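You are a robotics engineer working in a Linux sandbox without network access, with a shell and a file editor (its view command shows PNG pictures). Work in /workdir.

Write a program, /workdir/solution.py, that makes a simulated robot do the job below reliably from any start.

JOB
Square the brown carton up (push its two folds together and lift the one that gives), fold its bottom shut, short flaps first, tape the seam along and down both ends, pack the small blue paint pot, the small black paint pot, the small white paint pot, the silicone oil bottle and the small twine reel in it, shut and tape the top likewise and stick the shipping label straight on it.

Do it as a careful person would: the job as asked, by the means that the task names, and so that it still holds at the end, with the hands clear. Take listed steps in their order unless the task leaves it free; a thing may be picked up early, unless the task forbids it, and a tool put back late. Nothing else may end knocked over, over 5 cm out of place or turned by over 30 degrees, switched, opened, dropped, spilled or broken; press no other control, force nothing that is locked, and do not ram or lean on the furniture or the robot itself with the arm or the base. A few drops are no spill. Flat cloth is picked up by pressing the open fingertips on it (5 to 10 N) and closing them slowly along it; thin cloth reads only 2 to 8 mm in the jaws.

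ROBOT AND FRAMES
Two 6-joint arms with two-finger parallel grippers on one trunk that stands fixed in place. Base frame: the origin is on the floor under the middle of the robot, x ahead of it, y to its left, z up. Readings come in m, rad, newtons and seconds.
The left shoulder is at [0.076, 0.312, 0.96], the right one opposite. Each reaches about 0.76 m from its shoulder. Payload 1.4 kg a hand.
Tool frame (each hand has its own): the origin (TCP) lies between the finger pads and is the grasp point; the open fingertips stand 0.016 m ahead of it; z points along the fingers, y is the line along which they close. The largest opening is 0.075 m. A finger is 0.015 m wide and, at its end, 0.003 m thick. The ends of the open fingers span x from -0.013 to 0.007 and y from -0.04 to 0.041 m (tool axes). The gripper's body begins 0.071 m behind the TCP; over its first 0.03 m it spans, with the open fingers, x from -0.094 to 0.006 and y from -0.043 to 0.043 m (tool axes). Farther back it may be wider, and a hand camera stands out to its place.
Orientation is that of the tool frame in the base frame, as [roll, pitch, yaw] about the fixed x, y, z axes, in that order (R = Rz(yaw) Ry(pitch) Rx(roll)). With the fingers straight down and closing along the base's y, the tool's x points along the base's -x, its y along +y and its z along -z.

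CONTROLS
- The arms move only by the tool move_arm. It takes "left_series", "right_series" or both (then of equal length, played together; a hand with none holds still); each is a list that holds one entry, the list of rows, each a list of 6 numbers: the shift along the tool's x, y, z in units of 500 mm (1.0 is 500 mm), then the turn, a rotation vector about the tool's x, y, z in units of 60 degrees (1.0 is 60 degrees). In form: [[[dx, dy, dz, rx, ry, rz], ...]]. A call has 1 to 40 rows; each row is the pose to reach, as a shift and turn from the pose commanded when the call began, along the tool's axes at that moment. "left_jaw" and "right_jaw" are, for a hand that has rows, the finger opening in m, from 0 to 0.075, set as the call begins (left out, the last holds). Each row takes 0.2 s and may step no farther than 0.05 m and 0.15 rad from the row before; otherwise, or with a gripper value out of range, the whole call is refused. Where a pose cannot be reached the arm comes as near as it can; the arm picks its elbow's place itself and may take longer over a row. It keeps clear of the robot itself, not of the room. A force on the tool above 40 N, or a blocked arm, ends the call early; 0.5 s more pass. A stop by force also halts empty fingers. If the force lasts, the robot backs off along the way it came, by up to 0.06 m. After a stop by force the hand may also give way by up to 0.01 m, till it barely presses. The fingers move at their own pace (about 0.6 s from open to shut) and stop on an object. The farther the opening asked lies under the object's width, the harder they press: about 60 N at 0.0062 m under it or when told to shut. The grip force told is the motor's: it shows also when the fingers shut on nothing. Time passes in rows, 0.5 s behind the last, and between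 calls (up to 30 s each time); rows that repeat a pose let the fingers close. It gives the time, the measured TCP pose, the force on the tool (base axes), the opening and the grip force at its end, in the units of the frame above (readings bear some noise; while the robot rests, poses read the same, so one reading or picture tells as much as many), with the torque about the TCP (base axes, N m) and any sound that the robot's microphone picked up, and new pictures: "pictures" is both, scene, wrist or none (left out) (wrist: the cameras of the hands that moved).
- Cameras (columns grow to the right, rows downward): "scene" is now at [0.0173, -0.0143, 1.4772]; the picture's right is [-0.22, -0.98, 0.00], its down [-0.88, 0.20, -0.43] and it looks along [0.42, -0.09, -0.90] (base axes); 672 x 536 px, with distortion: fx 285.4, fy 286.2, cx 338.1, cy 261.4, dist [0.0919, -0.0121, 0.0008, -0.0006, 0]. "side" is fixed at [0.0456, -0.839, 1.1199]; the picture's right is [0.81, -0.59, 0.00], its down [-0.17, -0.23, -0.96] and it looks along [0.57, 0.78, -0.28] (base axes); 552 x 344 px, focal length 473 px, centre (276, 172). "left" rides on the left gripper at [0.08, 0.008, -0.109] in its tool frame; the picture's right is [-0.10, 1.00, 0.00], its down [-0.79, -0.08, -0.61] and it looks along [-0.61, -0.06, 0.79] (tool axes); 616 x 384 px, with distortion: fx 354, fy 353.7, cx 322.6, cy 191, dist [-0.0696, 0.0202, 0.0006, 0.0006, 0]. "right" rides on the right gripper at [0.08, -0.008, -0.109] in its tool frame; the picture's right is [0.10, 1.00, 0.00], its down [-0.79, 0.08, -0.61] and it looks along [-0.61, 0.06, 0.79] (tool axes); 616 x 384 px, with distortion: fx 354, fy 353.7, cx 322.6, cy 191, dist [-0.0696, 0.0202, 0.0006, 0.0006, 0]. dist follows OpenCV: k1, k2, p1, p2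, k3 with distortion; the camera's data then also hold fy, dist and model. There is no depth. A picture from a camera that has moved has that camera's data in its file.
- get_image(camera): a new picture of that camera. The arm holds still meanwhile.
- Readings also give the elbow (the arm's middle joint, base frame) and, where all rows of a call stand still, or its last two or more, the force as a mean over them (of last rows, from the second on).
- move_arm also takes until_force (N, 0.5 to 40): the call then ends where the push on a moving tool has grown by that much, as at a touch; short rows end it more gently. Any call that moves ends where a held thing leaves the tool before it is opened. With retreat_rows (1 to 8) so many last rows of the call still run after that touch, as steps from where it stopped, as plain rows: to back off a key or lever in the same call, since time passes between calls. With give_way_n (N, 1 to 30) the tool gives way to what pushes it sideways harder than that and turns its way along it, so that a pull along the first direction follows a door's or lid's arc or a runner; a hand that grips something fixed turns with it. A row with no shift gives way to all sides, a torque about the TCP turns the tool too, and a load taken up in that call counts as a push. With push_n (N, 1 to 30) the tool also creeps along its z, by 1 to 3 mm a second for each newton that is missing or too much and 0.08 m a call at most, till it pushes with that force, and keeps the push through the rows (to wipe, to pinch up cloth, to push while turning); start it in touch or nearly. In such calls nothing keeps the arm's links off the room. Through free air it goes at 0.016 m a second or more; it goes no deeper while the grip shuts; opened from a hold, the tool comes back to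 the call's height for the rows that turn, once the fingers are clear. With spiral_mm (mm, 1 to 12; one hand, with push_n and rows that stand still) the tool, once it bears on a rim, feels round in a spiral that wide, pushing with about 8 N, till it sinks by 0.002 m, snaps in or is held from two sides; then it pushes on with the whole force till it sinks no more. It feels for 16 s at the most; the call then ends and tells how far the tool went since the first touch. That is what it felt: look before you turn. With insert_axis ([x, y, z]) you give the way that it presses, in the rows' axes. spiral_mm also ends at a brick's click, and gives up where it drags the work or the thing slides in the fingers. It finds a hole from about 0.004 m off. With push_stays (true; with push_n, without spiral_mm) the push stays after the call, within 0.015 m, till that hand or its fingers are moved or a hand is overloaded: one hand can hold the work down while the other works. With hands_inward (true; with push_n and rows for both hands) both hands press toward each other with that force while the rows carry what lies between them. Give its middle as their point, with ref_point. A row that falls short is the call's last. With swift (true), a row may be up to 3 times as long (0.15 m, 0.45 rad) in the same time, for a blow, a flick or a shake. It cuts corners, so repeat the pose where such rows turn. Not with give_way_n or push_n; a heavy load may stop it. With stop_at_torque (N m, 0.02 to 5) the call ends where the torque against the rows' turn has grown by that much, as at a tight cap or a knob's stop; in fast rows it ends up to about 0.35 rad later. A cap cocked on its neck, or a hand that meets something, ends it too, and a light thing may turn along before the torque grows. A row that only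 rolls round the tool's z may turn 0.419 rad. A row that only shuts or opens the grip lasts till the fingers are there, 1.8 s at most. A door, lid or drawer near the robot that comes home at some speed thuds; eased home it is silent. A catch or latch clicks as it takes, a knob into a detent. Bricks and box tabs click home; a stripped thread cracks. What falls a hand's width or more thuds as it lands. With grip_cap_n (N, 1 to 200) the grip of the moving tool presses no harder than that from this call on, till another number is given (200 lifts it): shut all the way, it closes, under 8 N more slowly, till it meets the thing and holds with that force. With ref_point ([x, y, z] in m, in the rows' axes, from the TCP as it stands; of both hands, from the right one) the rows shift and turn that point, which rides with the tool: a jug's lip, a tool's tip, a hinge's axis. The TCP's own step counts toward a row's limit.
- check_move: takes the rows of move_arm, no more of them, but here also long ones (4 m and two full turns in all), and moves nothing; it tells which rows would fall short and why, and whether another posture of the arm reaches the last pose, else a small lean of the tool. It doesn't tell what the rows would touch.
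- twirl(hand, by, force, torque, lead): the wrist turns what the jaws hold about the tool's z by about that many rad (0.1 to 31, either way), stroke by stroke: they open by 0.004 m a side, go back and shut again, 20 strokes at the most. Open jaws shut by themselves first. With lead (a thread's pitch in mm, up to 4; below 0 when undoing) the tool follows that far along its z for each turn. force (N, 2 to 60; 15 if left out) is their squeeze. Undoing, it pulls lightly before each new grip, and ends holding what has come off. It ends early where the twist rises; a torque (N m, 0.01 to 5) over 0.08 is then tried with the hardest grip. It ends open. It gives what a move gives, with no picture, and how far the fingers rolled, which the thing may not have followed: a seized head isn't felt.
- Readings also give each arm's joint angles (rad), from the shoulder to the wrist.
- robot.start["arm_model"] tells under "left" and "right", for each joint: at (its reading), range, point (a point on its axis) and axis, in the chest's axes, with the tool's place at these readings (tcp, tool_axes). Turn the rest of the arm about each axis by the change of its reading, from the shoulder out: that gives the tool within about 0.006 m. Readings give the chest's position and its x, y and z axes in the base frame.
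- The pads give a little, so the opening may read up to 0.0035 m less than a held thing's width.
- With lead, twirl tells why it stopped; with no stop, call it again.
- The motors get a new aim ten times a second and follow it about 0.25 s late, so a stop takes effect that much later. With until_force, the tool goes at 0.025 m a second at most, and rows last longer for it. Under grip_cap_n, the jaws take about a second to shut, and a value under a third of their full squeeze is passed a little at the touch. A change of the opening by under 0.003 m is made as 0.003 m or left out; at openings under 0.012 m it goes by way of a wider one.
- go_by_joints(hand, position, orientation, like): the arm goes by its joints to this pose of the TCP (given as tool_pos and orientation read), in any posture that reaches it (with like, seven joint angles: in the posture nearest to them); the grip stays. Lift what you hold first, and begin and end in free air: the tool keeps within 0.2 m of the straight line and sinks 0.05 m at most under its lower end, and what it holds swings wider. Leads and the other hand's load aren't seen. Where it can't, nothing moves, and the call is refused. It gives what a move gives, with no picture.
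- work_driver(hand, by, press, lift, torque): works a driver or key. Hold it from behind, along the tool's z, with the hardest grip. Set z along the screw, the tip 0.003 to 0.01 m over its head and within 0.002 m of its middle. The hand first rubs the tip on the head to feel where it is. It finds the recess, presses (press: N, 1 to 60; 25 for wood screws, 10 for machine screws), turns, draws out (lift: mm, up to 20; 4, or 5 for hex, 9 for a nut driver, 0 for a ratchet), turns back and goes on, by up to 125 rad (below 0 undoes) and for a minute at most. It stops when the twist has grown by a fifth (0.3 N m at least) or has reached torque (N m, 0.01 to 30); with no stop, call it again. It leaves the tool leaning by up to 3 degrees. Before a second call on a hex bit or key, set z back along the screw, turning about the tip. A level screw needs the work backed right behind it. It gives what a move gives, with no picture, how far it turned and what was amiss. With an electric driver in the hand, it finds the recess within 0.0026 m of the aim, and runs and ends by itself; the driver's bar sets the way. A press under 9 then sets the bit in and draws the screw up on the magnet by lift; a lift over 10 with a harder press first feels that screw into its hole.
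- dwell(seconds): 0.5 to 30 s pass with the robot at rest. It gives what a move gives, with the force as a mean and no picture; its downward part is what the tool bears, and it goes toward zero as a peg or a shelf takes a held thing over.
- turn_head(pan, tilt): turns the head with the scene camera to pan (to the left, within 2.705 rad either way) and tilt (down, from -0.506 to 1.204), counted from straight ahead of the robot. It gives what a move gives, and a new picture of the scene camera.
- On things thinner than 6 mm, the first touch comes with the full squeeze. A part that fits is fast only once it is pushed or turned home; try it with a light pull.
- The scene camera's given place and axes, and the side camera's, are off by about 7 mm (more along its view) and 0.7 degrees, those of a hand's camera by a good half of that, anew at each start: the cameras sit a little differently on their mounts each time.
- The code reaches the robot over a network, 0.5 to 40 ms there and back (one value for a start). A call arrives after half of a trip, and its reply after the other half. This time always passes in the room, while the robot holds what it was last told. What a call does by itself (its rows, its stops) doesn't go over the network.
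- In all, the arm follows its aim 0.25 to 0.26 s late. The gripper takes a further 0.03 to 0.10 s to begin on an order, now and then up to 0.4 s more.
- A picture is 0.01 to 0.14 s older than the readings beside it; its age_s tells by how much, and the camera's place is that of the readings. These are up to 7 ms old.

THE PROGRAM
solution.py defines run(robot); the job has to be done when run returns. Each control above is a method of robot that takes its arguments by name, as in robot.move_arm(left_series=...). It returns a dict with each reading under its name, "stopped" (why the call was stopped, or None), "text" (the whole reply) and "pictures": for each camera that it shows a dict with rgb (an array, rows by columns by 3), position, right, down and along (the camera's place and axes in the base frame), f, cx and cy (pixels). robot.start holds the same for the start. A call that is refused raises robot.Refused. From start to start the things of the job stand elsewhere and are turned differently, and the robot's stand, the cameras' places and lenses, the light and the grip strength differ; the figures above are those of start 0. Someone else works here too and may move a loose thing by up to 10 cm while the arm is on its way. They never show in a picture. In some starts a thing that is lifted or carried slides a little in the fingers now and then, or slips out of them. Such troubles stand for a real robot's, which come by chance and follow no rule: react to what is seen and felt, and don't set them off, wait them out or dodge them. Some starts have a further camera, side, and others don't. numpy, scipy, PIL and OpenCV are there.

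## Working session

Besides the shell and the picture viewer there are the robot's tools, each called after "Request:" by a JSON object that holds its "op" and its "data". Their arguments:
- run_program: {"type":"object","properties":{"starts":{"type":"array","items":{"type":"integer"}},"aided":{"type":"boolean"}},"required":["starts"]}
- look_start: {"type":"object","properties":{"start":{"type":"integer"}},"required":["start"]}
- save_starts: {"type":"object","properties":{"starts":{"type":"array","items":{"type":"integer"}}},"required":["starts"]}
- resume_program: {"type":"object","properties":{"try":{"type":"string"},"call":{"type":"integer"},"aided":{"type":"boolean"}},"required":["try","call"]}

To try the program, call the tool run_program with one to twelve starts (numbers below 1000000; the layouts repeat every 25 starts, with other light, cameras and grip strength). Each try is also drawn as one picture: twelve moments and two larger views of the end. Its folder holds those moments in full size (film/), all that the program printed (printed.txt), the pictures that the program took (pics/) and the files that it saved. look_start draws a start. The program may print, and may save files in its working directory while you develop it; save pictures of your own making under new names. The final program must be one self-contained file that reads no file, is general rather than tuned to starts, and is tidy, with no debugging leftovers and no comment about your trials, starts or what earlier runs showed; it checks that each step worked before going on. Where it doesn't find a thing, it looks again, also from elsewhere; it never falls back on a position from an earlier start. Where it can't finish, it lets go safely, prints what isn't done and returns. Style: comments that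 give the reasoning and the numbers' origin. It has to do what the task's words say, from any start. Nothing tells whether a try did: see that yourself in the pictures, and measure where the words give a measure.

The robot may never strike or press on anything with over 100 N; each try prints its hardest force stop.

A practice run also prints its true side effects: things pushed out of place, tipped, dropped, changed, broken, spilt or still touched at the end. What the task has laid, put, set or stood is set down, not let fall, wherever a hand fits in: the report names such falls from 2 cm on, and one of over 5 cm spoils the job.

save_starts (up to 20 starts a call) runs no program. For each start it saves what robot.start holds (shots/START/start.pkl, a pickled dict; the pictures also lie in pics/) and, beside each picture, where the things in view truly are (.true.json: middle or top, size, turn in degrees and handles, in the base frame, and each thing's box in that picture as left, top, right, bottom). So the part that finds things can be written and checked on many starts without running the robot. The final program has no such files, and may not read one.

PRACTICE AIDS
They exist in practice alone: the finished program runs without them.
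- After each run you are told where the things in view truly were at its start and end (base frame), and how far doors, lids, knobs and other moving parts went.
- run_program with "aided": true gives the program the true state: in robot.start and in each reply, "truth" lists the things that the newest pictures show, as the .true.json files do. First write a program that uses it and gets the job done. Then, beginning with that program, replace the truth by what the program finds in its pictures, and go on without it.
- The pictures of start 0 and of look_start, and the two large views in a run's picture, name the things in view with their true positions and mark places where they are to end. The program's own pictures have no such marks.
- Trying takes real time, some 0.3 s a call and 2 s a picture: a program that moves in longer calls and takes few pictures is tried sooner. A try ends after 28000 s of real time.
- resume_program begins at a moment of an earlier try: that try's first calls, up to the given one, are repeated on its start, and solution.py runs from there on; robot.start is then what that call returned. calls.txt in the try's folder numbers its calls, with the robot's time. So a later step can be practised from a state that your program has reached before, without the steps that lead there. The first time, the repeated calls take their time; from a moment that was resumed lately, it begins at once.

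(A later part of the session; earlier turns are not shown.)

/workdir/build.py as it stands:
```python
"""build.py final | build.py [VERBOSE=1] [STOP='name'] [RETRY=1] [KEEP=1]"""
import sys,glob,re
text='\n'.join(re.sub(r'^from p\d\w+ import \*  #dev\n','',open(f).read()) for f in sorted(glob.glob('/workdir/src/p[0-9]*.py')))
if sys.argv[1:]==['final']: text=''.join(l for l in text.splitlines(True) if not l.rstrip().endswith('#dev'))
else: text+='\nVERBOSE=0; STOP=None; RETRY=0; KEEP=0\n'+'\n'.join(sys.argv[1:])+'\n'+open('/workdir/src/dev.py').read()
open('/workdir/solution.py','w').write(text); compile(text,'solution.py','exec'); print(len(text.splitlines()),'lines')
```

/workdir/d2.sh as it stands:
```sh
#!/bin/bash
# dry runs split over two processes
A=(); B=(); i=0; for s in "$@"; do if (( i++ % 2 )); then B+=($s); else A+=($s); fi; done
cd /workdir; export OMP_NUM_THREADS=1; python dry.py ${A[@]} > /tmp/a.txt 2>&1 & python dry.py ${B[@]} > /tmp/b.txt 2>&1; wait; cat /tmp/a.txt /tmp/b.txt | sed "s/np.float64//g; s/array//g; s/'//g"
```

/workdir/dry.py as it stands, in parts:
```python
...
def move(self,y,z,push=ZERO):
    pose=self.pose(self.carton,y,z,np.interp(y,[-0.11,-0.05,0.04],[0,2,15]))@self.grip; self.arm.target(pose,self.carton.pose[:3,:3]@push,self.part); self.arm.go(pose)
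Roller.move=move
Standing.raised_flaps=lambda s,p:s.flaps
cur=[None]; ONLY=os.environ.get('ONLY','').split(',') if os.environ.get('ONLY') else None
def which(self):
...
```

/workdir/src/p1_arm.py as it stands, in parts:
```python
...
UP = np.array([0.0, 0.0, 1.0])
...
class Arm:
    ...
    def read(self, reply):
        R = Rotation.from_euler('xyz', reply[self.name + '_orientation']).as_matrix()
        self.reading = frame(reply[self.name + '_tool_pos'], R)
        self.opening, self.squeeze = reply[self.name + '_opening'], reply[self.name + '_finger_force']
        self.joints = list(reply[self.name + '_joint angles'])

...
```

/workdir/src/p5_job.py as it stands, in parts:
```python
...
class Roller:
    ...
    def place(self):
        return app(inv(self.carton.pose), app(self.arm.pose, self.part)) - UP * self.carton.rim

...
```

```bash
cd /workdir && sed -n 700,950p src/p5_job.py; cat src/dev.py
```

```text
    def stick_label(self):
        """The left hand lays it along the seam; the right fingertips hold it, then dab it down."""
        left, right, carton = self.left, self.right, self.carton

        def laying(y, z):
            return touching(carton.point(LABEL_ASIDE, y, CARD + z), carton.aim(-90, 70, 90))

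        def dabbing(y, z):
            return touching(carton.point(LABEL_ASIDE, y, CARD + z), carton.aim(90, 15))

        def dab(y):
            right.lead([dabbing(y, 0.018)])
            right.go(dabbing(y, 0), push=-7 * UP, step=0.01)

        if not left.load.weight:
            self.place_carton(self.home)
            self.take_label()
        self.approach(lambda near: self.locate_carton(near, [right]),
                      lambda: left.travel(laying(0.04, 0.11), self.clutter()))
        # Its free end hangs down, touches first and sticks; the hand gives way as the rest comes down.
        left.lead([laying(y, z) for y, z in ((0.03, 0.08), (0.03, 0.06), (0.036, 0.04), (0.04, 0.025), (0.04, 0.015))], 5)
        trace('laid', carton.pose)  #dev
        right.travel(dabbing(-0.035, 0.04), self.clutter(), 0.035, 0.015)
        dab(-0.035)
        trace('held', carton.pose)  #dev
        left.load = Load()
        left.grip(0.006)
        left.go(*[laying(0.04 + out, 0.015 + out / 5) for out in (0.015, 0.03, 0.06)], step=0.005)
        left.go(laying(0.14, 0.08))
        self.park(left)
        for y in (-0.035, -0.012, 0.012, 0.035):
            if y > -0.03:
                dab(y)
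            right.go(dabbing(y, 0.025))
        self.park()
        trace('end', carton.pose)  #dev

    def check_label(self):
        top = self.locate_carton() @ frame([LABEL_ASIDE, 0, UPRIGHT + CARD], Rz(90))
        off = inv(top) @ self.find('label', label, top, (0.06, 0.06), (-20, 0, 20)).pose
        print('   label', (off[:2, 3] * 1000).round(), round(yaw_of(off), 1))  #dev
        if abs(yaw_of(off)) > 8 or abs(off[0, 3]) > HALF_LENGTH - 0.057 or abs(off[1, 3]) > 0.02:
            raise Trouble('the label does not lie straight on the top')

    # ----- Turning the shut carton -----

    def wring(self, goal, by):
        """Squeeze two facing walls, bring the carton to the goal's place and turn it clockwise.

        The squeeze runs from the left hand to the right one. They reach from where it points ahead
        to where it points to the right, so one stroke turns the carton by about a quarter.
        """
        left, right, carton = self.left, self.right, self.carton

        def hands(place, heading, out=0.0, up=0.0):
            half = (HALF_WIDTH, HALF_LENGTH)[quarters % 2]
            M = frame(place + UP * (carton.rim - 0.03 + up), Rz(heading))
            # The fingertips stand 8 mm to either side, so that the squeeze helps the turn.
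            aside = 0.008 * np.clip(by / 30, -1, 1)
            near, far = app(M, [[-half - 0.004 - out, 0.015 + aside, 0], [half + 0.006 + out, 0.015 - aside, 0.01]])
            # Upright, the right hand can follow a quarter turn; leaning, both stay clear of open flaps.
            if by > 45:
                share = np.interp(heading, [-100, 30], [0, 1])
                return touching(near, aim(-68 + 8 * share, 52 + 10 * share, 90)), touching(far, aim(heading, 0), HEEL)
            return touching(near, aim(-68, 48, -90)), touching(far, aim(50, 45, 90))

        def start():
            return carton.pose[:3, 3], yaw_of(carton.pose @ frame(R=Rz(-90 * quarters)))

        def hover():
            right.travel(hands(*start(), 0.028, 0.05)[1], self.clutter(), 0, 0.015)
            left.travel(hands(*start(), 0.035)[0], self.clutter(), 0, 0.015)

        quarters = round((yaw_of(carton.pose) - by / 2 + (45 if by > 45 else 80)) / 90)
        self.approach(self.locate_carton, hover)
        (place, heading), end = start(), goal[:3, 3]
        self.rig.lead([hands(place, heading, out) for out in (0.028, 0.015)])
        # First along the squeeze, which cannot slip; the carton turns a tenth less than the hands.
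        line = Rz(heading)[:, 0]
        halfway = place + line * (line @ (end - place))
        way = [(place, heading)] + [(halfway + (end - halfway) * share, heading - 1.1 * by * share)
                                    for share in np.linspace(0, 1, 2 + int(abs(by) / 10))]
        targets = {left: [], right: []}
        for place, heading in way:
            for arm, pose, part in zip(self.rig.arms, hands(place, heading), (TIP, HEEL)):
                targets[arm].append(arm.target(pose, -5 * arm.side * Rz(heading)[:, 0], part))
        self.rig.play(targets, 0.013)
        trace('wrung', goal)  #dev
        carton.pose = frame(end, Rz(-by) @ carton.pose[:3, :3])
        away = [hands(end, heading, out, up) for out, up in ((0, 0), (0.025, 0), (0.03, 0.06))]
        self.rig.play({arm: [arm.target(pair[k]) for pair in away] for k, arm in enumerate(self.rig.arms)}, 0.02)

    def place_carton(self, goal, near_enough=0.022):
        for strokes in itertools.count():
            self.locate_carton()
            by = (yaw_of(self.carton.pose) - yaw_of(goal) + 45) % 360 - 45
            # The same tolerance holds for the middle and for what the turn does 0.15 m from it.
            if max(apart(self.carton.pose, goal), 0.15 * np.radians(abs(by))) < near_enough:
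                return
            if strokes == 5:
                raise Trouble('the carton does not get to its place')
            # Across the robot's view the carton is longer, and the left hand needs room before it.
            self.wring(moved(goal, [0.015 * (by > 110), 0, 0]), by if by < 110 else 93)
            self.park()

    def turn_round(self):
        self.place_carton(self.home @ frame(R=Rz(180)))
        self.carton.pose = self.carton.pose @ frame(R=Rz(180))

    def lay_down(self):
        """Lift the carton between the fingertips, before its middle, so that it swings on to its side."""
        carton = self.carton
        self.place_carton(self.home)
        # x and z of the fingertips, and the hands' own turn. They begin just under its centre of
        # mass, 115 mm up, and rise no higher than its far edge needs to pass under them. Then they
        # set that edge down and trip the carton over it, should it not have swung far enough.
        way = ((-0.03, 0.108, 0), (-0.03, 0.14, 12), (-0.03, 0.166, 32), (-0.03, 0.138, 42), (0.025, 0.135, 50),
               (0.04, 0.108, 50))

        def poses(arm, lean, out=0.0):
            heading, pitch, roll = lean
            return [touching(app(carton.pose, [x, -arm.side * (HALF_LENGTH + 0.004 + out), z]),
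                             carton.pose[:3, :3] @ Ry(pitch + by) @ aim(heading, 90, roll)) for x, z, by in way]

        def lean(arm):
            # The hand stays out of the carton's swing. The more squarely it faces it, the less it slips.
            swing = block(carton.pose, 0.34, 2 * HALF_LENGTH, 0.3)
            return arm.choose(itertools.product(arm.side * np.arange(40, 66, 5), (10, 20, 30), range(-90, 91, 30)),
                              lambda lean: poses(arm, lean) + poses(arm, lean, 0.035)[:1],
                              [BENCH, swing, *self.clutter('carton')], behind=-0.025,
                              cost=lambda lean: (lean[1] - abs(lean[0])) / 400)[0]

        leans = {arm: lean(arm) for arm in self.rig.arms}
        print('   flip', *leans.values(), np.round(self.left.chosen, 3), np.round(self.right.chosen, 3))  #dev

        def hover():
            for arm in self.rig.arms:
                arm.travel(poses(arm, leans[arm], 0.035)[0], self.clutter(), 0)

        self.approach(self.locate_carton, hover)
        self.rig.lead([[poses(arm, leans[arm], out)[0] for arm in self.rig.arms] for out in (0.035, 0.015, 0.005)])
        # 7 N of squeeze hold the carton's 1.2 N and still let it turn.
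        targets = {arm: [arm.target(pose, 7 * arm.side * carton.pose[:3, 1] + 0.6 * UP)
                         for pose in poses(arm, leans[arm])] for arm in self.rig.arms}
        self.rig.play({arm: way[:1] for arm, way in targets.items()}, 0.013)
        trace('flip 0', carton.pose)  #dev
        for k in range(1, 5) if VERBOSE > 1 else (): self.rig.play({arm: way[k:k + 1] for arm, way in targets.items()}, 0.013); trace('flip', carton.pose)  #dev
        if VERBOSE > 1: targets = {arm: way[4:] for arm, way in targets.items()}  #dev
        self.rig.play({arm: way[1:] for arm, way in targets.items()}, 0.013)
        trace('flip 1', carton.pose)  #dev
        self.rig.play({arm: [arm.target(moved(poses(arm, leans[arm], out)[-1], UP * up))
                             for out, up in ((0, 0), (0.035, 0), (0.035, 0.03))] for arm in self.rig.arms}, 0.015)

    def turn_over(self):
        self.far_flaps, self.turning = SHUT, True
        if self.carton is not None and self.carton.rim == BOTTOM_UP:
            self.lay_down()
            self.see_which_way_up()
        if self.carton is None:
            self.stand_up()
            self.see_which_way_up()
        if self.carton is None or self.carton.rim != UPRIGHT:
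            raise Trouble('the carton has not come upright')
        self.turning = False

    def steps(self):
        def shut(end):
            return [(f'fold the {end} flaps', self.fold_flaps),
                    (f'tape the first half of the {end} seam', self.tape_half),
                    (f'turn the carton round for the rest of the {end} seam', self.turn_round),
                    (f'tape the second half of the {end} seam', self.tape_half)]

        return [('find the things', self.survey), ('make room', self.make_room),
                ('square the carton up', self.square_up), ('stand it up', self.set_up),
                *shut('bottom'), ('turn the carton over', self.turn_over),
                *[(f'pack the {item.name}', lambda item=item: self.pack(item)) for item in ITEMS],
                *shut('top'), ('stick the label on', self.stick_label),
                ('get the label straight', self.check_label), ('put the tape gun back', self.put_gun_back)]

    # ----- When a step does not come off -----

    def back_off(self, arm):
        """Take the strain off a hand, and draw it away from what it works on."""
        self.rig.play({arm: [arm.angles + arm.give(arm.angles)]})
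        if arm.load.weight:
            arm.go(moved(arm.pose, UP * np.clip(TABLE + 0.25 - arm.pose[2, 3], 0.02, 0.2)), step=0.02)
        elif apart(arm.pose, PARKED[arm.name]) > 0.06:
            if arm.squeeze > 0.7 and arm.opening > 0.001:
                arm.grip(min(arm.opening + 0.025, 0.075))
            arm.go(moved(arm.pose @ frame([0, 0, -0.04]), UP * 0.02), step=0.015)

    def let_go(self):
        """Bring the hands clear, and set down the gun or an item that they still hold."""
        def put_away(arm):
            if arm is self.right and self.grip is not None:
                if arm.opening > HANDLE[0]:
                    self.put_gun(self.gun)
                arm.load, self.grip = Load(), None
            elif self.in_hand and arm.load.weight:
                if arm.opening > self.in_hand.held / 2:
                    self.set_down(arm, self.taken_at)
                arm.load, self.in_hand = Load(), None

        for move, arm in itertools.product((self.back_off, put_away, self.park), (self.right, self.left)):
            try:
                move(arm)
            except Trouble as why:
                print(f'While letting go: {why}.')

    def take_stock(self):
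        """After a mishap the carton may stand or lie in another way than is thought."""
        if self.edge is None:
            return
        self.park()
        if self.turning:
            self.see_which_way_up()
        elif self.carton is None:
            self.see_open_carton()
        if self.carton is not None:
            self.see_flaps()

    def attempt(self, name, step):
        """Each step begins by looking at how things are, so it can simply be done again."""
        for again in range(TRIES):
            try:
                if again:
                    self.take_stock()
                step()
                return True
            except Trouble as why:
                print(f'Could not {name}: {why}.')
                print('FAILED', D.n, [f'{f.name}:{f.lineno}' for f in traceback.extract_tb(why.__traceback__)][1:])  #dev
                if not RETRY: return False  #dev
                self.let_go()
        return False


def run(robot):
    job = Job(robot)
    steps = job.steps()
    for done, (name, step) in enumerate(steps):
        if not job.attempt(name, step):
            left_over = steps[done:-1]
            if job.gun_rest is not None and not job.attempt(*steps[-1]):
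                left_over.append(steps[-1])
            print('Not done: ' + '; '.join(name for name, _ in left_over) + '.')
            return
    print('The job is done.')
import sys,os,glob,pickle,traceback,time as _time
np.set_printoptions(precision=3,suppress=True,linewidth=220)
class D: n=0; truth={}; new={}; job=None; t=0; k=0; reply={}; pic=0
_call=Rig.call
def call(self,control,**a):
    D.n+=1; r=_call(self,control,**a); D.t=r.get('time',D.t); D.reply=r
    if control in('get_image','turn_head'): D.new={t['name']:t for t in r.get('truth') or []}; D.truth.update(D.new)
    for k in r:
        if k.startswith(('left hand','right hand')): print('    SHORT',D.n,k,str(r[k])[:200])
    if r.get('heard') and not set(str(r['heard']).replace(',',' ').split())<= {'rip'} and VERBOSE: print('    heard',D.n,r['heard'])
    return r
Rig.call=call
def overlay(p,parts,out=200,zoom=1.5):
    uv=p.project(np.concatenate([a for a,_ in parts])).clip(-200,900); u,v=(uv.min(0)+uv.max(0))/2; k=out/max(np.ptp(uv,axis=0).max()*zoom,50)
    A=np.array([[k,0,out/2-k*u],[0,k,out/2-k*v]]); rgb=p.rgb[:,:,::-1].copy(); rgb[p.hidden]=rgb[p.hidden]//2+np.uint8([60,0,0]); im=cv2.warpAffine(rgb,A,(out,out),flags=cv2.INTER_CUBIC)
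    for P,c in parts: cv2.polylines(im,[cv2.convexHull(((p.project(P)*k+A[:,2]).clip(-4000,4000)*16).astype(np.int32))],1,(0,255,0) if c else (255,0,255),1,16,4)
    return im
def keep(p,parts,tag):
    D.k+=1; im=overlay(p,parts,260); cv2.putText(im,f'{D.n} {tag}',(2,12),0,0.4,(0,255,255)); cv2.imwrite(f'o{D.n:04d}_{D.k:03d}.jpg',im)
def flaps():
    return ' '.join(f"{n.split()[2][0]}{n.split()[3][0]}={v['now']:.0f}" for n,v in sorted(D.new.items(),key=lambda x:x[0].split()[::-1]) if 'now' in v and abs(v['now'])>1 and n.split()[2:]not in(['back','wall'],['right','wall']))
def check(what,seen,p,model):
    M=seen.pose; e=''; t=D.new
    try:
        if 'carton' in what:
            c=D.job.carton
            if c is None: v=t['brown carton']; e=((M[:2,3]-v['centre'][:2])*1000).round(),round(wrapped(yaw_of(M)-v['yaw']-90,180))
            else:
                P={n.split()[2]:np.array(v['pivot']) for n,v in t.items() if n.endswith('flap')}; a,b=('left','right') if 'left' in P and 'right' in P else ('front','back'); e=((M[:3,3]-(P[a]+P[b])/2)[:2]*1000).round()
        elif 'gun' in what: v=t['red tape gun']; e=((M[:3,3]-v['handles'][0])*1000).round(),round(wrapped(yaw_of(M)-v['yaw'],180))
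        elif 'label' in what: v=t['shipping label']; e=((M[:3,3]-v['centre'])*1000).round(),round(wrapped(yaw_of(M)-v['yaw']-90,180))
        else: v=[x for n,x in t.items() if what in n][0]; e=((M[:2,3]-v['centre'][:2])*1000).round(),v['tilt']
    except (KeyError,IndexError): pass
    print(f'   {D.n} {"see" if seen.clear else "SURE" if seen.sure else "UNSURE"} {what}',M[:2,3],round(yaw_of(M)),*([seen.shape.round()] if len(seen.shape) else []),f'{seen.share:.2f} {seen.score:.2f} {seen.doubt[:2].max()*1000:.1f}','e',*(e if isinstance(e,tuple) else [e]),flaps() if 'carton' in what else '')
    keep(p,model(M,*seen.shape),what)
    if not seen.clear or KEEP: p.layers={}; pickle.dump((p.__dict__,what,M,seen.shape,t),open(f'see{D.n:04d}_{D.k:03d}.pkl','wb'))
def check_held(x,share,pics,G,G0):
    v=D.truth.get('red tape gun'); print(f'   {D.n} held',(x[:3]*1000).round(),np.degrees(x[3:]).round(1),round(share,2),'roller moved',((app(G,ROLLER)-app(G0,ROLLER))*1000).round(),v and ('e',((G[:3,3]-v['handles'][0])*1000).round(),((app(G,[0.093,0.019,0])-v['centre'])*1000).round()))
    for p in pics: keep(p,gun(G),'held')
def trace(tag,C,look=True):
    if not VERBOSE: return
    j=D.job; s=''
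    for a in j.rig.arms:
        if apart(a.pose,PARKED[a.name])>0.1: s+=f' {a.name[0]} {(app(inv(C)@a.pose,TIP)*1000).round()} o{a.opening*1000:.0f} F{np.round(D.reply.get(a.name+"_ft_force",ZERO))}'
    if look and VERBOSE>1:
        try: j.rig.call('get_image',camera='side')
        except Trouble: j.rig.call('get_image',camera='scene')
        s+=' '+flaps(); v=D.new.get('brown carton')
        if v and not('pack' in D.name or 'label' in D.name): s+=f" c{np.round(v['centre'],3)} t{v.get('tilt')}" 
    for n,v in D.new.items():
        if VERBOSE>1 and look and ('label' in n and 'label' in D.name or D.name[9:] in n and 'pack' in D.name): s+=f" {n[-3:]} {(app(inv(C),v['centre'])*1000).round()} t{v.get('tilt')} y{round(wrapped(v.get('yaw',0)-yaw_of(C),180))}"
    print(f'    {D.n} {tag}{s}')
def pack_(o):
    if isinstance(o,Item): return ('Item',ITEMS.index(o))
    if isinstance(o,(Rig,Eye,Arm)): return ('skip',)
    if isinstance(o,dict): return ('dict',[(pack_(k),pack_(v)) for k,v in o.items()])
    if isinstance(o,list): return ('list',[pack_(v) for v in o])
    if type(o).__name__ in('Standing','Load'): return ('obj',type(o).__name__,pack_(o.__dict__))
    return ('v',o)
def unpack_(o):
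    if o[0]=='Item': return ITEMS[o[1]]
    if o[0]=='dict': return {unpack_(k):unpack_(v) for k,v in o[1] if v[0]!='skip'}
    if o[0]=='list': return [unpack_(v) for v in o[1]]
    if o[0]=='obj': x=object.__new__(globals()[o[1]]); x.__dict__.update(unpack_(o[2])); return x
    return o[1]
def parts_(j): return [j,j.left,j.right,j.eye]
def save_ck(j):
    pickle.dump(dict(t=D.t,n=D.n,i=D.i,name=D.name,tool=list(j.right.reading[:3,3])+list(j.left.reading[:3,3]),state=[pack_(o.__dict__) for o in parts_(j)]),open(f'ck{D.n:04d}.pkl','wb'))
_place=Job.place_carton
def place_carton(self,*a):
    if getattr(D,'name',0): save_ck(self); print('   ck',D.n)
    return _place(self,*a)
Job.place_carton=place_carton
def run(robot):
    sys.stdout=open('out.txt','w',buffering=1); t=robot.start['time']; first=0; t0=_time.time()
    if t>0:
        for f in sorted(glob.glob('/workdir/runs/*/ck*.pkl'))[::-1]:
            c=pickle.load(open(f,'rb'))
            if abs(c['t']-t)<0.3 and np.allclose(c['tool'],robot.start['right_tool_pos']+robot.start['left_tool_pos'],atol=0.0005): break
        else: print('NO CHECKPOINT'); return
        robot.start=dict(robot.start,pictures=pickle.load(open('/workdir/shots/0/start.pkl','rb'))['pictures'])
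    j=D.job=Job(robot)
    if t>0:
        for o,s in zip(parts_(j),c['state']): o.__dict__.update(unpack_(s))
        names=[n for n,_ in j.steps()]; first=names.index(c['name']) if c['name'] in names else c['i']; D.n=c['n']; D.t=t; print('resumed',f)
    for i,(name,step) in enumerate(j.steps()):
        if i<first: continue
        print(f'== {D.n} t{D.t:.0f} ({_time.time()-t0:.0f}s) {name}')
        D.i,D.name=i,name
        if i: save_ck(j)
        if name==STOP: break
        try:
            if not j.attempt(name,step): print('GAVE UP'); break
        except Exception: print(traceback.format_exc()); break
    else: print(f'== {D.n} t{D.t:.0f} ({_time.time()-t0:.0f}s) DONE')
_send=Rig.send
def send(self,rows,jaw,options):
    r=_send(self,rows,jaw,options)
    for a,Q in rows.items():
        T=Posture(a.side,Q[-1]).tools[0]; d=apart(T,a.reading); e=Q[-1]-angles_for(a.side,a.reading)[0]
        if d>0.1 or r and 'blocked' in r: print(f'    DEV {D.n} {a.name} {d*1000:.0f}mm {np.degrees(np.linalg.norm(turn_between(T,a.reading))):.0f}deg',e.round(2),len(Q),'STOP' if r else '')
    return r
Rig.send=send
def trace_gun(tag):
    if VERBOSE<2: return
    j=D.job; j.rig.call('get_image',camera='scene'); v=D.new.get('red tape gun')
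    if not v: j.rig.call('get_image',camera='right'); v=D.new.get('red tape gun')
    if v:
        G=inv(j.right.pose@inv(j.grip)); a,b=app(G,v['handles'][0]),app(G,v['centre']); print('   gun',D.n,tag,(a*1000).round(),(b*1000).round(),'droop',round(np.degrees(np.arctan2(a[2]-b[2],0.093)),1),'o',round(j.right.opening*1000,1),'N',j.right.squeeze,'t',round(D.t))
```

```bash
cd /workdir && cat src/p4_bench.py
```

```text
from p3_things import *  #dev

# ---------------------------------------------------------------------------------------------
# The job: what is known of the bench, and the tape gun's handling
# ---------------------------------------------------------------------------------------------

PARKED = {'left': frame([0.2, 0.58, 1.0], aim(50, 10)), 'right': frame([0.0, -0.66, 0.98], aim(-100, 10))}
# Before anything is found: all that lies on the bench is under 0.1 m high, but for a card that
# stands at its back.
LYING_THINGS = block(on_table(0.6, 0), 0.8, 1.8, 0.09)
BACK, BACK_HEIGHT = 0.68, 0.29

# Two grips on the gun's handle, in the gun's frame. The plain one reaches it as it is found, with
# more tilt the farther off that is. The working one is turned half round, so that the wrist can hold the gun nose down at the carton;
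# it needs the gun to lie turned outward.
PLAIN_GRIPS = [frame([0.025, 0, -0.002], axes(Ry(-tilt) @ -UP, [-1, 0, 0])) for tilt in (0, 12, 24, 36)]
WORKING_GRIP = frame([0.048, 0, -0.005], axes(Ry(-15) @ -UP, [1, 0, 0]))
HANDLE = 0.014, 0.028  # what the opening reads on it
FULL_GRIP = 200

STARTED, SPRUNG = 22, 50  # a flap that has been bent to 45 or 90 degrees springs back to these
FOLDED = 33  # from this angle on, a fingertip takes a long flap down without sliding the carton
BOTTOM_UP, UPRIGHT = 0.177, 0.101  # height of the upper creases, on open flaps and on the bottom
# Edges of the fingers from tip to root: the four of the shut pair, and the back of one open finger.
SHUT_EDGES = np.array([[(tip, side * 0.003, 0.016), (root, side * 0.018, -0.04)]
                       for tip, root in ((-0.012, -0.058), (0.006, 0.006)) for side in (-1, 1)])
OPEN_EDGE = np.array([[(-0.003, -0.0405, 0.016), (-0.003, -0.0595, -0.04)]])


class Standing:
    """The standing carton: its frame on the bench, its upper creases' height, its flaps' angles."""

    def __init__(self, pose, rim, square):
        self.pose, self.rim, self.square, self.flaps = pose, rim, square, OPEN.copy()

    def plates(self, pose, square, *flaps):
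        return carton_plates(pose @ frame(UP * (self.rim - WALL / 2)), square, flaps,
                             OPEN if self.rim == BOTTOM_UP else SHUT)

    def model(self, pose, *shape):
        return card(self.plates(pose, *shape))

    def box(self):
        above = FLAP * np.cos(np.radians(min(self.flaps.min(), 85)))
        skew = HALF_WIDTH * abs(np.cos(np.radians(self.square)))
        return block(self.pose, 2 * HALF_WIDTH + CARD, 2 * (HALF_LENGTH + skew) + CARD, self.rim + above)

    def in_view(self):
        """The flaps whose angles a picture can tell: the long ones hide the short ones once they lean."""
        return (NEAR, FAR) if self.flaps[[NEAR, FAR]].max() > 15 else (NEAR, FAR, LEFT, RIGHT)

    def outline(self, picture, side=None, angle=None):
        """The pixels that the carton covers, or would cover with one flap at another angle."""
        flaps = np.where(np.arange(4) == side, angle, self.flaps)
        return picture.draw([plate.corners() for plate in self.plates(self.pose, self.square, *flaps)]) > 0

    def raised_flaps(self, picture):
        """The flaps' angles, put right where card shows beyond the outline as a raised flap would."""
        flaps = self.flaps.copy()
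        beyond = (cv2.dilate(self.outline(picture).astype(np.uint8), np.ones((5, 5))) == 0) & ~picture.hidden
        for side, angle in itertools.product(self.in_view(), (SPRUNG, STARTED, 0)):
            only = beyond & self.outline(picture, side, angle)
            if angle < self.flaps[side] - 15 and only.sum() > 25 and picture.layer('card')[only].mean() > 0.75:
                flaps[side] = angle
        return flaps

    def point(self, x, y, z=0.0):
        """A point in the carton's axes, with z counted from the upper creases."""
        return app(self.pose, [x, y, self.rim + z])

    def aim(self, heading, tilt, roll=0.0):
        return self.pose[:3, :3] @ aim(heading, tilt, roll)

    def flap(self, side, angle=0.0):
        """A frame in the middle of a flap's crease: z along the flap, x out of its outer face."""
        return self.pose @ carton_wall(side, self.square) @ frame(UP * self.rim, Ry(-angle))

    def way_down(self, side, last):
        """Angles 8 degrees apart for a finger that folds a flap, from well outside of it."""
        return range(last, int(self.flaps[side]) - 16, -8)[::-1]

    def folding(self, side, angle, R, place, reach=0.056, edges=SHUT_EDGES):
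        """The tool pose in which a finger holds a flap at this angle, at a place along its crease.

        At first the finger's slanting edge bears on the flap's free edge, which presses the carton
        down and keeps it from sliding. Once the flap lies along the finger, the tip takes over.
        """
        flap, runs = self.flap(side, angle), edges[:, 1] - edges[:, 0]
        seen = runs @ R.T @ self.flap(side)[:3, :3]
        slants = np.degrees(np.arctan2(-seen[:, 0], seen[:, 2]))
        k = slants.argmax()
        if angle >= slants[k]:
            return touching(app(flap, [0, place, reach]), R, edges[k, 0])
        share = (FLAP - reach) / np.hypot(seen[k, 0], seen[k, 2])
        return touching(app(flap, [0, place + share * seen[k, 1], FLAP]), R, edges[k, 0] + share * runs[k])


class Workplace:
    """Keeps track of the things on the bench, and finds them again when they have moved."""

    def __init__(self, robot):
        self.rig = Rig(robot)
        self.left, self.right = self.rig.arms
        self.eye = Eye(self.rig)
        self.edge = None
        self.lying, self.square, self.far_flaps = None, 2.0, OPEN  # the carton while it does not stand
        self.carton = None
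        self.gun = self.gun_home = self.gun_rest = self.grip = None
        self.feeder = None
        self.items = {}

    def feeder_box(self):
        return Box(self.feeder @ frame([0.015, 0, -LABEL_HEIGHT / 2]), [0.145, 0.12, LABEL_HEIGHT])

    def clutter(self, *without):
        """Boxes round all that is on the bench, but for the things named."""
        if self.edge is None:
            return [LYING_THINGS, block(on_table(BACK + 0.2, -0.15), 0.4, 0.8, BACK_HEIGHT)]
        boxes = {'back': block(on_table(max(BACK, self.edge + 0.44) + 0.2, -0.15), 0.4, 0.8, BACK_HEIGHT),
                 'feeder': self.feeder_box()}
        if self.carton is not None:
            boxes['carton'] = self.carton.box()
        else:
            corners = np.concatenate([plate.corners() for plate in lying_plates(frame(), self.square, self.far_flaps)])
            low, high = corners.min(0), corners.max(0)
            boxes['carton'] = Box(self.lying @ frame((low + high) / 2), high - low)
        if self.grip is None:
            boxes['handle'] = Box(self.gun, [0.12, 0.022, 0.03])
            boxes['gun'] = Box(self.gun @ frame([0.16, 0.018, 0]), [0.17, 0.125, 2 * GUN_HEIGHT])
        for item, pose in self.items.items():
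            boxes[item] = block(pose, item.width, item.width, item.height)
        return [box for name, box in boxes.items() if name not in without]

    def park(self, *arms):
        """Move hands out of the head camera's view."""
        for arm in arms or self.rig.arms:
            if apart(arm.pose, PARKED[arm.name]) > 0.06:
                arm.travel(PARKED[arm.name], self.clutter())

    def find(self, what, model, middle, reach, turns=(0,), shape=(), slack=(), picture=None, free=None):
        """Search for a thing; if that fails, again with the free hands parked and the head turned."""
        def pictures():
            yield picture or self.eye.scene()
            self.park(*(self.rig.arms if free is None else free))
            for head in (HEAD, *OTHER_HEADS):
                yield self.eye.scene(head)

        sightings = []
        for each in pictures():
            seen = search(each, model, middle, reach, turns, shape, slack)
            check(what, seen, each, model)  #dev
            if seen.clear:
                return seen
            sightings += [seen] * seen.sure
        if not sightings:
            raise Trouble(f'the {what} is not to be seen')
        return max(sightings, key=lambda seen: seen.share)

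    def track(self, what, model, pose, turns=(0,), shape=(), slack=(), hand=None, picture=None, free=None):
        """Measure a thing where it was last, with a hand's camera if one is given, or else search."""
        near = self.eye.take(hand.name) if hand else picture or self.eye.scene()
        seen = measure([near], model, pose, shape, slack)
        check(what, seen, near, model)  #dev
        if seen.clear:
            return seen
        # Someone else may have moved it by 0.1 m.
        return self.find(what, model, pose, (0.14, 0.14), turns, shape, slack, None if hand else near, free)

    def approach(self, locate, hover):
        """Bring the hands near a thing, and again if it has moved meanwhile or they had to leave."""
        pose = locate(False)
        for _ in range(3):
            hover()
            hands = [arm.pose for arm in self.rig.arms]
            before, pose = pose, locate(True)
            if apart(pose, before) < 0.012 and np.linalg.norm(turn_between(pose, before)) < 0.15:
                if any(apart(arm.pose, hand) > 0.02 for arm, hand in zip(self.rig.arms, hands)):
                    hover()
                return
        raise Trouble('it does not stay in its place')

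    def lying_model(self, pose, square):
        return card(lying_plates(pose, square, self.far_flaps))

    def locate_lying(self, near=False):
        seen = self.track('carton', self.lying_model, self.lying, range(-30, 31, 10), [self.square],
                          [0.1 if self.square < 10 else 8])
        self.lying, self.square = seen.pose, seen.shape[0]
        return self.lying

    def locate_carton(self, near=False, free=None):
        """With a hand near it, less of the carton is seen, so its shape is then taken as known."""
        carton, picture = self.carton, self.eye.scene()
        for _ in range(2):
            seen = self.track('carton', carton.model, carton.pose, range(-75, 91, 15), [carton.square, *carton.flaps],
                              [1] * 5 if near else [5, 6, 6, 6, 6], picture=picture, free=free)
            carton.pose, carton.square, carton.flaps, picture = seen.pose, seen.shape[0], seen.shape[1:], seen.pictures[0]
            expected, carton.flaps = carton.flaps, carton.raised_flaps(picture)
            if (carton.flaps == expected).all():
                break
            print('   OPEN', carton.flaps.round())  #dev
        return carton.pose

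    def locate_item(self, item, hand=None, picture=None):
        seen = self.track(item.name, item.model, self.items[item], hand=hand, picture=picture)
        # Whether it stands on the mat or beside it makes 4 mm in its measured place.
        foot = ground(seen.pictures[0], *seen.pose[:2, 3])[0]
        if abs(foot[2, 3] - seen.pose[2, 3]) > MAT / 2:
            foot[:3, 3] = measure(seen.pictures, item.model, foot).pose[:3, 3]
        self.items[item] = foot
        return foot

    def look_at_end(self):
        """A picture of the standing carton's right end and top, from the right hand's camera."""
        arm, carton = self.right, self.carton
        # The camera sees this place, in tool axes, from 0.3 m and just clear of the fingertips.
        in_view = np.array([-0.05, 0, 0.16])
        poses = [touching(carton.point(0, -HALF_LENGTH, -0.03), carton.aim(heading, tilt), in_view)
                 for heading in (80, 70, 60, 50) for tilt in (38, 30, 22)]
        arm.travel(arm.choose(poses, lambda pose: [pose], self.clutter())[0], self.clutter(), 0.075)
        picture = self.eye.take('right')
        self.park(arm)
        return picture

    def tape_on_end(self, picture):
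        """Places (x, z from the bench) in a 4 mm grid on the right end wall that show tape."""
        grid = cuboid(np.arange(-0.1, 0.1, 0.004), [-HALF_LENGTH - CARD / 2], np.arange(0, self.carton.rim - 0.004, 0.004))
        taped = grid[picture.at(picture.layer('tape'), picture.project(app(self.carton.pose, grid))) > 0.5]
        keep(picture, self.carton.model(self.carton.pose, 90, *self.carton.flaps), 'end'); print('   end', len(taped), *((taped.min(0), taped.max(0), np.median(taped, axis=0)) if len(taped) else ()))  #dev
        return taped[:, ::2]

    def see_flaps(self):
        """From above, a half-raised long flap hides in the carton's outline; from the end it shows."""
        carton = self.carton
        self.locate_carton()
        pictures = [self.eye.scene(), self.look_at_end()]

        def agreement(side, angle):
            # Of angles that the pictures cannot tell apart, the one that was expected wins.
            return sum((picture.layer('card') - 0.5)[carton.outline(picture, side, angle) & ~picture.hidden].sum()
                       for picture in pictures) - abs(angle - carton.flaps[side])

        for side in 2 * carton.in_view():
            carton.flaps[side] = max([carton.flaps[side], *range(0, 91, 6)], key=lambda angle: agreement(side, angle))
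        print('   flaps', carton.flaps.round(), flaps()); [keep(p, carton.model(carton.pose, carton.square, *carton.flaps), 'flaps') for p in pictures]  #dev

    def see_which_way_up(self):
        """With its bottom taped it has one outline whichever way up it is; the tape on its end tells."""
        if self.carton is None:
            self.carton = Standing(self.lying @ frame([-FLAP / 2, 0, 0]), UPRIGHT, 90.0)
        self.carton = Standing(self.carton.pose, BOTTOM_UP, 90.0)
        self.carton.flaps = SHUT.copy()
        self.park()
        pose = self.find('carton', self.carton.model, self.carton.pose, (0.15, 0.15), range(-30, 31, 15),
                         [90, *SHUT], [3] * 5).pose
        self.carton.pose = pose
        taped = self.tape_on_end(self.look_at_end())
        if len(taped) < 30:
            raise Trouble("no tape is seen on the carton's end")
        x, z = np.median(taped, axis=0)
        if z < 0.05:
            self.carton = Standing(pose, UPRIGHT, 90.0)
        elif z < 0.11 and x > 0:
            self.carton, self.lying, self.square = None, pose @ frame([FLAP / 2, 0, 0]), 90.0
        elif z < 0.11:
            raise Trouble('the carton lies with its opening away from the hands')

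    def see_open_carton(self):
        """While all its flaps are open it may lie, flat or squared to any degree, or stand."""
        picture, standing = self.eye.scene(), Standing(self.lying, BOTTOM_UP, 85.0)
        lying = max((search(picture, self.lying_model, self.lying, (0.14, 0.14), range(-30, 31, 15), [square], [8])
                     for square in (2, 25, 50, 75, 100)), key=lambda seen: seen.merit)
        upright = search(picture, standing.model, self.lying @ frame([0.05, 0, 0]),
                         (0.16, 0.14), range(-30, 31, 15), [85, *OPEN], [8] * 5)
        check('carton', lying, picture, self.lying_model); print('   upright', round(upright.merit, 2), round(lying.merit, 2))  #dev
        if not (lying.sure or upright.sure):
            raise Trouble('the carton is not to be seen')
        if upright.merit > lying.merit:
            self.carton, standing.pose, standing.square = standing, upright.pose, upright.shape[0]
        else:
            self.lying, self.square = lying.pose, max(lying.shape[0], 2)

    def survey(self):
        """Calibrate on the flat carton, then find everything else."""
        self.park()
        flat = self.find('flat carton', flat_carton, on_table(0.45, -0.18), (0.2, 0.2), range(-40, 41, 10)).pose
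        scenes, views = [self.eye.scene()], []
        flat = measure(scenes, flat_carton, flat).pose
        for arm in self.rig.arms:
            outline = app(flat, RING * [0.14, 0.2, 0] + [0, -HALF_WIDTH, 0])
            for angles in self.eye.viewpoints(arm, outline, self.clutter()):
                arm.travel(arm.posture(angles).tools[0], self.clutter(), jaw=0)
                picture = self.eye.take(arm.name)
                views.append((arm, arm.angles, picture))
            self.park(arm)
        scenes.append(self.eye.scene())
        again = measure(scenes[1:], flat_carton, flat)
        if not again.sure or apart(again.pose, flat) > 0.003:
            raise Trouble('the carton was moved during the calibration')
        self.lying = self.eye.calibrate(flat, scenes, views)
        picture = self.eye.scene()
        self.gun = self.gun_home = self.find('tape gun', gun, frame([0.44, -0.56, TABLE + GUN_HEIGHT]),
                                             (0.2, 0.24), range(-40, 41, 10), picture=picture).pose
        self.feeder = self.find('label', feeder, frame([0.6, 0.1, TABLE + LABEL_HEIGHT]), (0.2, 0.3),
                                range(-30, 31, 15), picture=picture).pose
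        self.items = {item: self.find(item.name, item.model, frame([0.44, 0.12, TABLE + MAT]), (0.24, 0.32),
                                      picture=picture).pose for item in ITEMS}
        self.edge = bench_edge(picture)

    def take_gun(self, grip, free=None):
        arm = self.right

        def locate(near):
            self.gun = self.track('tape gun', gun, self.gun, range(-30, 31, 10), hand=near and arm, free=free).pose
            return self.gun

        def hover():
            arm.travel(moved(self.gun @ grip, UP * 0.07), self.clutter(), jaw=0.06)

        self.approach(locate, hover)
        pose = self.gun @ grip
        arm.lead([moved(pose, UP * z) for z in (0.045, 0.025, 0.01, 0, 0)], step=0.012)
        if not HANDLE[0] < arm.grip(0, FULL_GRIP) < HANDLE[1]:
            raise Trouble("the fingers missed the gun's handle")
        self.hold_gun(grip)
        trace_gun('grip')  #dev
        arm.go(moved(pose, UP * 0.02), moved(pose, UP * 0.1), step=0.02)
        trace_gun('lifted')  #dev
        self.feel_gun()

    def hold_gun(self, grip):
        self.grip = grip
        self.right.load = Load(np.c_[app(inv(grip), GUN_BALLS[:, :3]), GUN_BALLS[:, 3]], GUN_WEIGHT,
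                               app(inv(grip), GUN_MIDDLE))

    def feel_gun(self):
        if self.right.opening < HANDLE[0]:
            raise Trouble('the gun has slipped out of the fingers')

    def see_gun_in_hand(self):
        """Correct the grip by how the held gun is seen; it can slide and turn between the pads."""
        pictures = [self.eye.scene(), self.eye.take('right')]

        def held(grip):
            return gun(self.right.pose @ inv(grip))

        grip = max((self.grip @ frame(R=Ry(droop)) for droop in range(-24, 25, 4)),
                   key=lambda grip: pictures[0].best_shift(held(grip), ZERO[None])[1])
        # The pads' normal is the tool's y; the other spreads are for the arm's own errors.
        x, _, share = fit(pictures, lambda x: held(grip @ twist(x)),
                          [0.008, 0.002, 0.004, 0.015, 0.06, 0.015], (0.016, 0.01, 0.006, 0.004))
        print('   droop', np.degrees(turn_between(self.grip, grip)).round(), [round(pictures[0].best_shift(held(self.grip @ frame(R=Ry(d))), ZERO[None])[1], 2) for d in range(-24, 25, 4)]); check_held(x, share, pictures, self.right.pose @ inv(grip @ twist(x)), self.right.pose @ inv(self.grip))  #dev
        if share < 0.4:
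            raise Trouble('the gun is not as expected in the hand')
        self.hold_gun(grip @ twist(x))

    def put_gun(self, place):
        arm, pose = self.right, place @ self.grip
        arm.travel(moved(pose, UP * 0.09), self.clutter())
        self.feel_gun()
        arm.lead([moved(pose, UP * 0.04), moved(pose, UP * 0.012)])
        # With the weight no longer allowed for, the soft arm lets the gun down on the bench.
        arm.load, self.grip, self.gun = Load(), None, place
        arm.go(pose, step=0.01)
        arm.grip(0.06)
        arm.go(moved(pose, UP * 0.09))

    def plain_grip(self, *places):
        return self.right.choose(PLAIN_GRIPS, lambda grip: [moved(place @ grip, UP * z) for place in places
                                                            for z in (0, 0.07)])[0]

    def rest_for_gun(self):
        """A bare place, as far to the right as can be, at which both grips reach the gun."""
        picture, grips = self.eye.scene(), (self.plain_grip(self.gun), WORKING_GRIP)
        bare = np.maximum(picture.layer('bench'), picture.draw([points for points, _ in gun(self.gun)]) > 0)
        head = np.r_[RING * 0.06 + ROLL, RING[::2] * 0.03 + ROLLER, RING[::2] * 0.03 + [0.19, -0.01, 0]]
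        places = [frame([x, y, TABLE + GUN_HEIGHT], Rz(yaw)) for x, y, yaw
                  in itertools.product(np.arange(0.22, 0.43, 0.02), np.arange(-0.77, -0.52, 0.02), range(0, 46, 5))]

        def cost(place):
            taken = 1 - picture.at(bare, picture.project(app(place, head - UP * GUN_HEIGHT))).mean()
            return 2 * taken + 0.7 * app(place, ROLL)[1]

        # The gun rests on its roll, which has to be well on the bench.
        return self.right.choose([place for place in places if app(place, ROLL)[0] > self.edge + 0.065],
                                 lambda place: [moved(place @ grip, UP * z) for grip in grips for z in (0, 0.07)],
                                 cost=cost)[0]
```

```bash
cd /workdir && python - <<'E'
s=open('dry.py').read()
s=s.replace("Roller.move=move\n","Roller.move=move\nRoller.run=lambda s,end:[s.move(y,0.0155,-6*UP) for y in np.linspace(s.place[1],end,4)]\n")
open('dry.py','w').write(s)
E
python build.py VERBOSE=1 RETRY=1 && time ./d2.sh 0 2 19 17 2>&1 | grep -v '^$' | cut -c1-900 | tail -70
```

```text
2514 lines
   far lean (70, 25, -30) [0.215 0.017]
   heard 0 0
   heard 0 0
   on feeder 1.0
  FAILED stick the label on the label is still on its feeder [stick_label:2170, take_label:2151]
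    {hover:2224 lean: -28, wring:2230 lean: -24, wring:2239 lean: -18, pack:2117 carton: -9, pack:2124 carton: -1}
# 19   rest [ 0.22 -0.77] 0 flat [ 0.49  -0.285] 0 ((-45, 42, 90), ([0.586, 0.018])) ((44, 38, 90), ([0.153, 0.015])) home [ 0.41  -0.293]
   leans (-45, 42, 90) -0.05 [0.586 0.018] 44 38 90 [0.153 0.015]
   tilt 54 [0.117 0.023]
   way 1 (-10, 90, (0.01)) [0.405 0.018]
   way 3 (10, -90, (-0.03)) [0.282 0.015]
   way 2 (45, 90, -0.08) [0.148 0.141]
   far lean (60, 25, -30) [0.146 0.014]
   heard 0 0
  FAILED turn the carton round for the rest of the bottom seam the left arm finds no way to [ 0.29 -0.26  0.9 ] [turn_round:2260, place_carton:2477, place_carton:2256, wring:2228, approach:1239, hover:2225, travel:457]
    {push_folds:1658 room: 1, hover:2224 lean: -10}
# 2   rest [ 0.3  -0.77] 5 flat [ 0.46 -0.24] 10 ((-45, 42, 90), ([0.774, 0.02 ])) ((35, 45, 90), ([0.5  , 0.025])) home [ 0.445 -0.263]
   leans (-45, 42, 90) -0.05 [0.774 0.02 ] 35 45 90 [0.5   0.025]
   tilt 46 [0.227 0.044]
   way 1 (-10, 90, (0.01)) [0.365 0.018]
   way 3 (10, -90, (-0.03)) [0.152 0.015]
   way 2 (50, 90, -0.08) [0.132 0.146]
   far lean (60, 25, -30) [0.131 0.014]
   heard 0 0
   heard 0 0
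   flip (np.int64(-65), 10, -30) (np.int64(45), 20, 90) [0.137 0.027] [0.202 0.017]
   tilt 46 [0.193 0.039]
   relay [0.393 0.135 0.74 ] 26 [15] [(-0.02), (-0.03)]
   grasp left [0.552 0.016]
   grasp right [0.211 0.026]
   grasp right [0.172 0.018]
   grasp right [0.326 0.019]
   grasp right [0.164 0.035]
   grasp right [0.198 0.038]
   way 1 (-10, 90, (0.03)) [0.567 0.019]
   way 3 (10, -90, (-0.03)) [0.455 0.015]
   way 2 (50, 90, -0.08) [0.145 0.145]
   far lean (70, 25, 0) [0.271 0.016]
   heard 0 0
   heard 0 0
   on feeder 1.0
  FAILED stick the label on the label is still on its feeder [stick_label:2170, take_label:2151]
    {push_folds:1658 room: -3, hover:2224 lean: -26, wring:2230 lean: -21, wring:2239 lean: -15, pack:2117 carton: -9, pack:2124 carton: -1, <lambda>:2141 carton: 1}
# 17   rest [ 0.32 -0.77] 5 flat [ 0.49  -0.255] -10 ((-60, 42, -90), ([0.529, 0.018])) ((62, 45, 90), ([0.398, 0.016])) home [ 0.466 -0.225]
   leans (-60, 42, -90) -0.02 [0.529 0.018] 62 45 90 [0.398 0.016]
   tilt 46 [0.204 0.042]
   way 1 (-10, 90, (0.01)) [0.389 0.018]
   way 3 (20, -90, (-0.02)) [0.322 0.018]
   way 2 (50, 90, -0.08) [0.211 0.151]
   far lean (60, 25, -30) [0.13  0.014]
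   heard 0 0
   heard 0 0
   flip (np.int64(-65), 10, -30) (np.int64(40), 10, 0) [0.119 0.024] [0.165 0.021]
   tilt 54 [0.108 0.027]
   grasp right [0.196 0.013]
   grasp right [0.152 0.011]
   grasp right [0.152 0.058]
   grasp right [0.161 0.021]
   relay [0.429 0.105 0.746] 110 [15] [(-0.02), (0.0)]
   grasp left [0.638 0.068]
   grasp right [0.126 0.08 ]
   way 1 (-10, 90, (0.03)) [0.64  0.019]
   way 3 (10, -90, (-0.03)) [0.301 0.015]
   way 2 (50, 90, -0.08) [0.213 0.154]
   far lean (70, 25, -30) [0.213 0.017]
   heard 0 0
   heard 0 0
   on feeder 1.0
  FAILED stick the label on the label is still on its feeder [stick_label:2170, take_label:2151]
    {push_folds:1658 room: 4, hover:2224 lean: -31, wring:2230 lean: -26, wring:2239 lean: -20, pack:2117 carton: -9, pack:2124 carton: -1}
real	1m6.136s
user	2m4.852s
sys	0m0.798s
```

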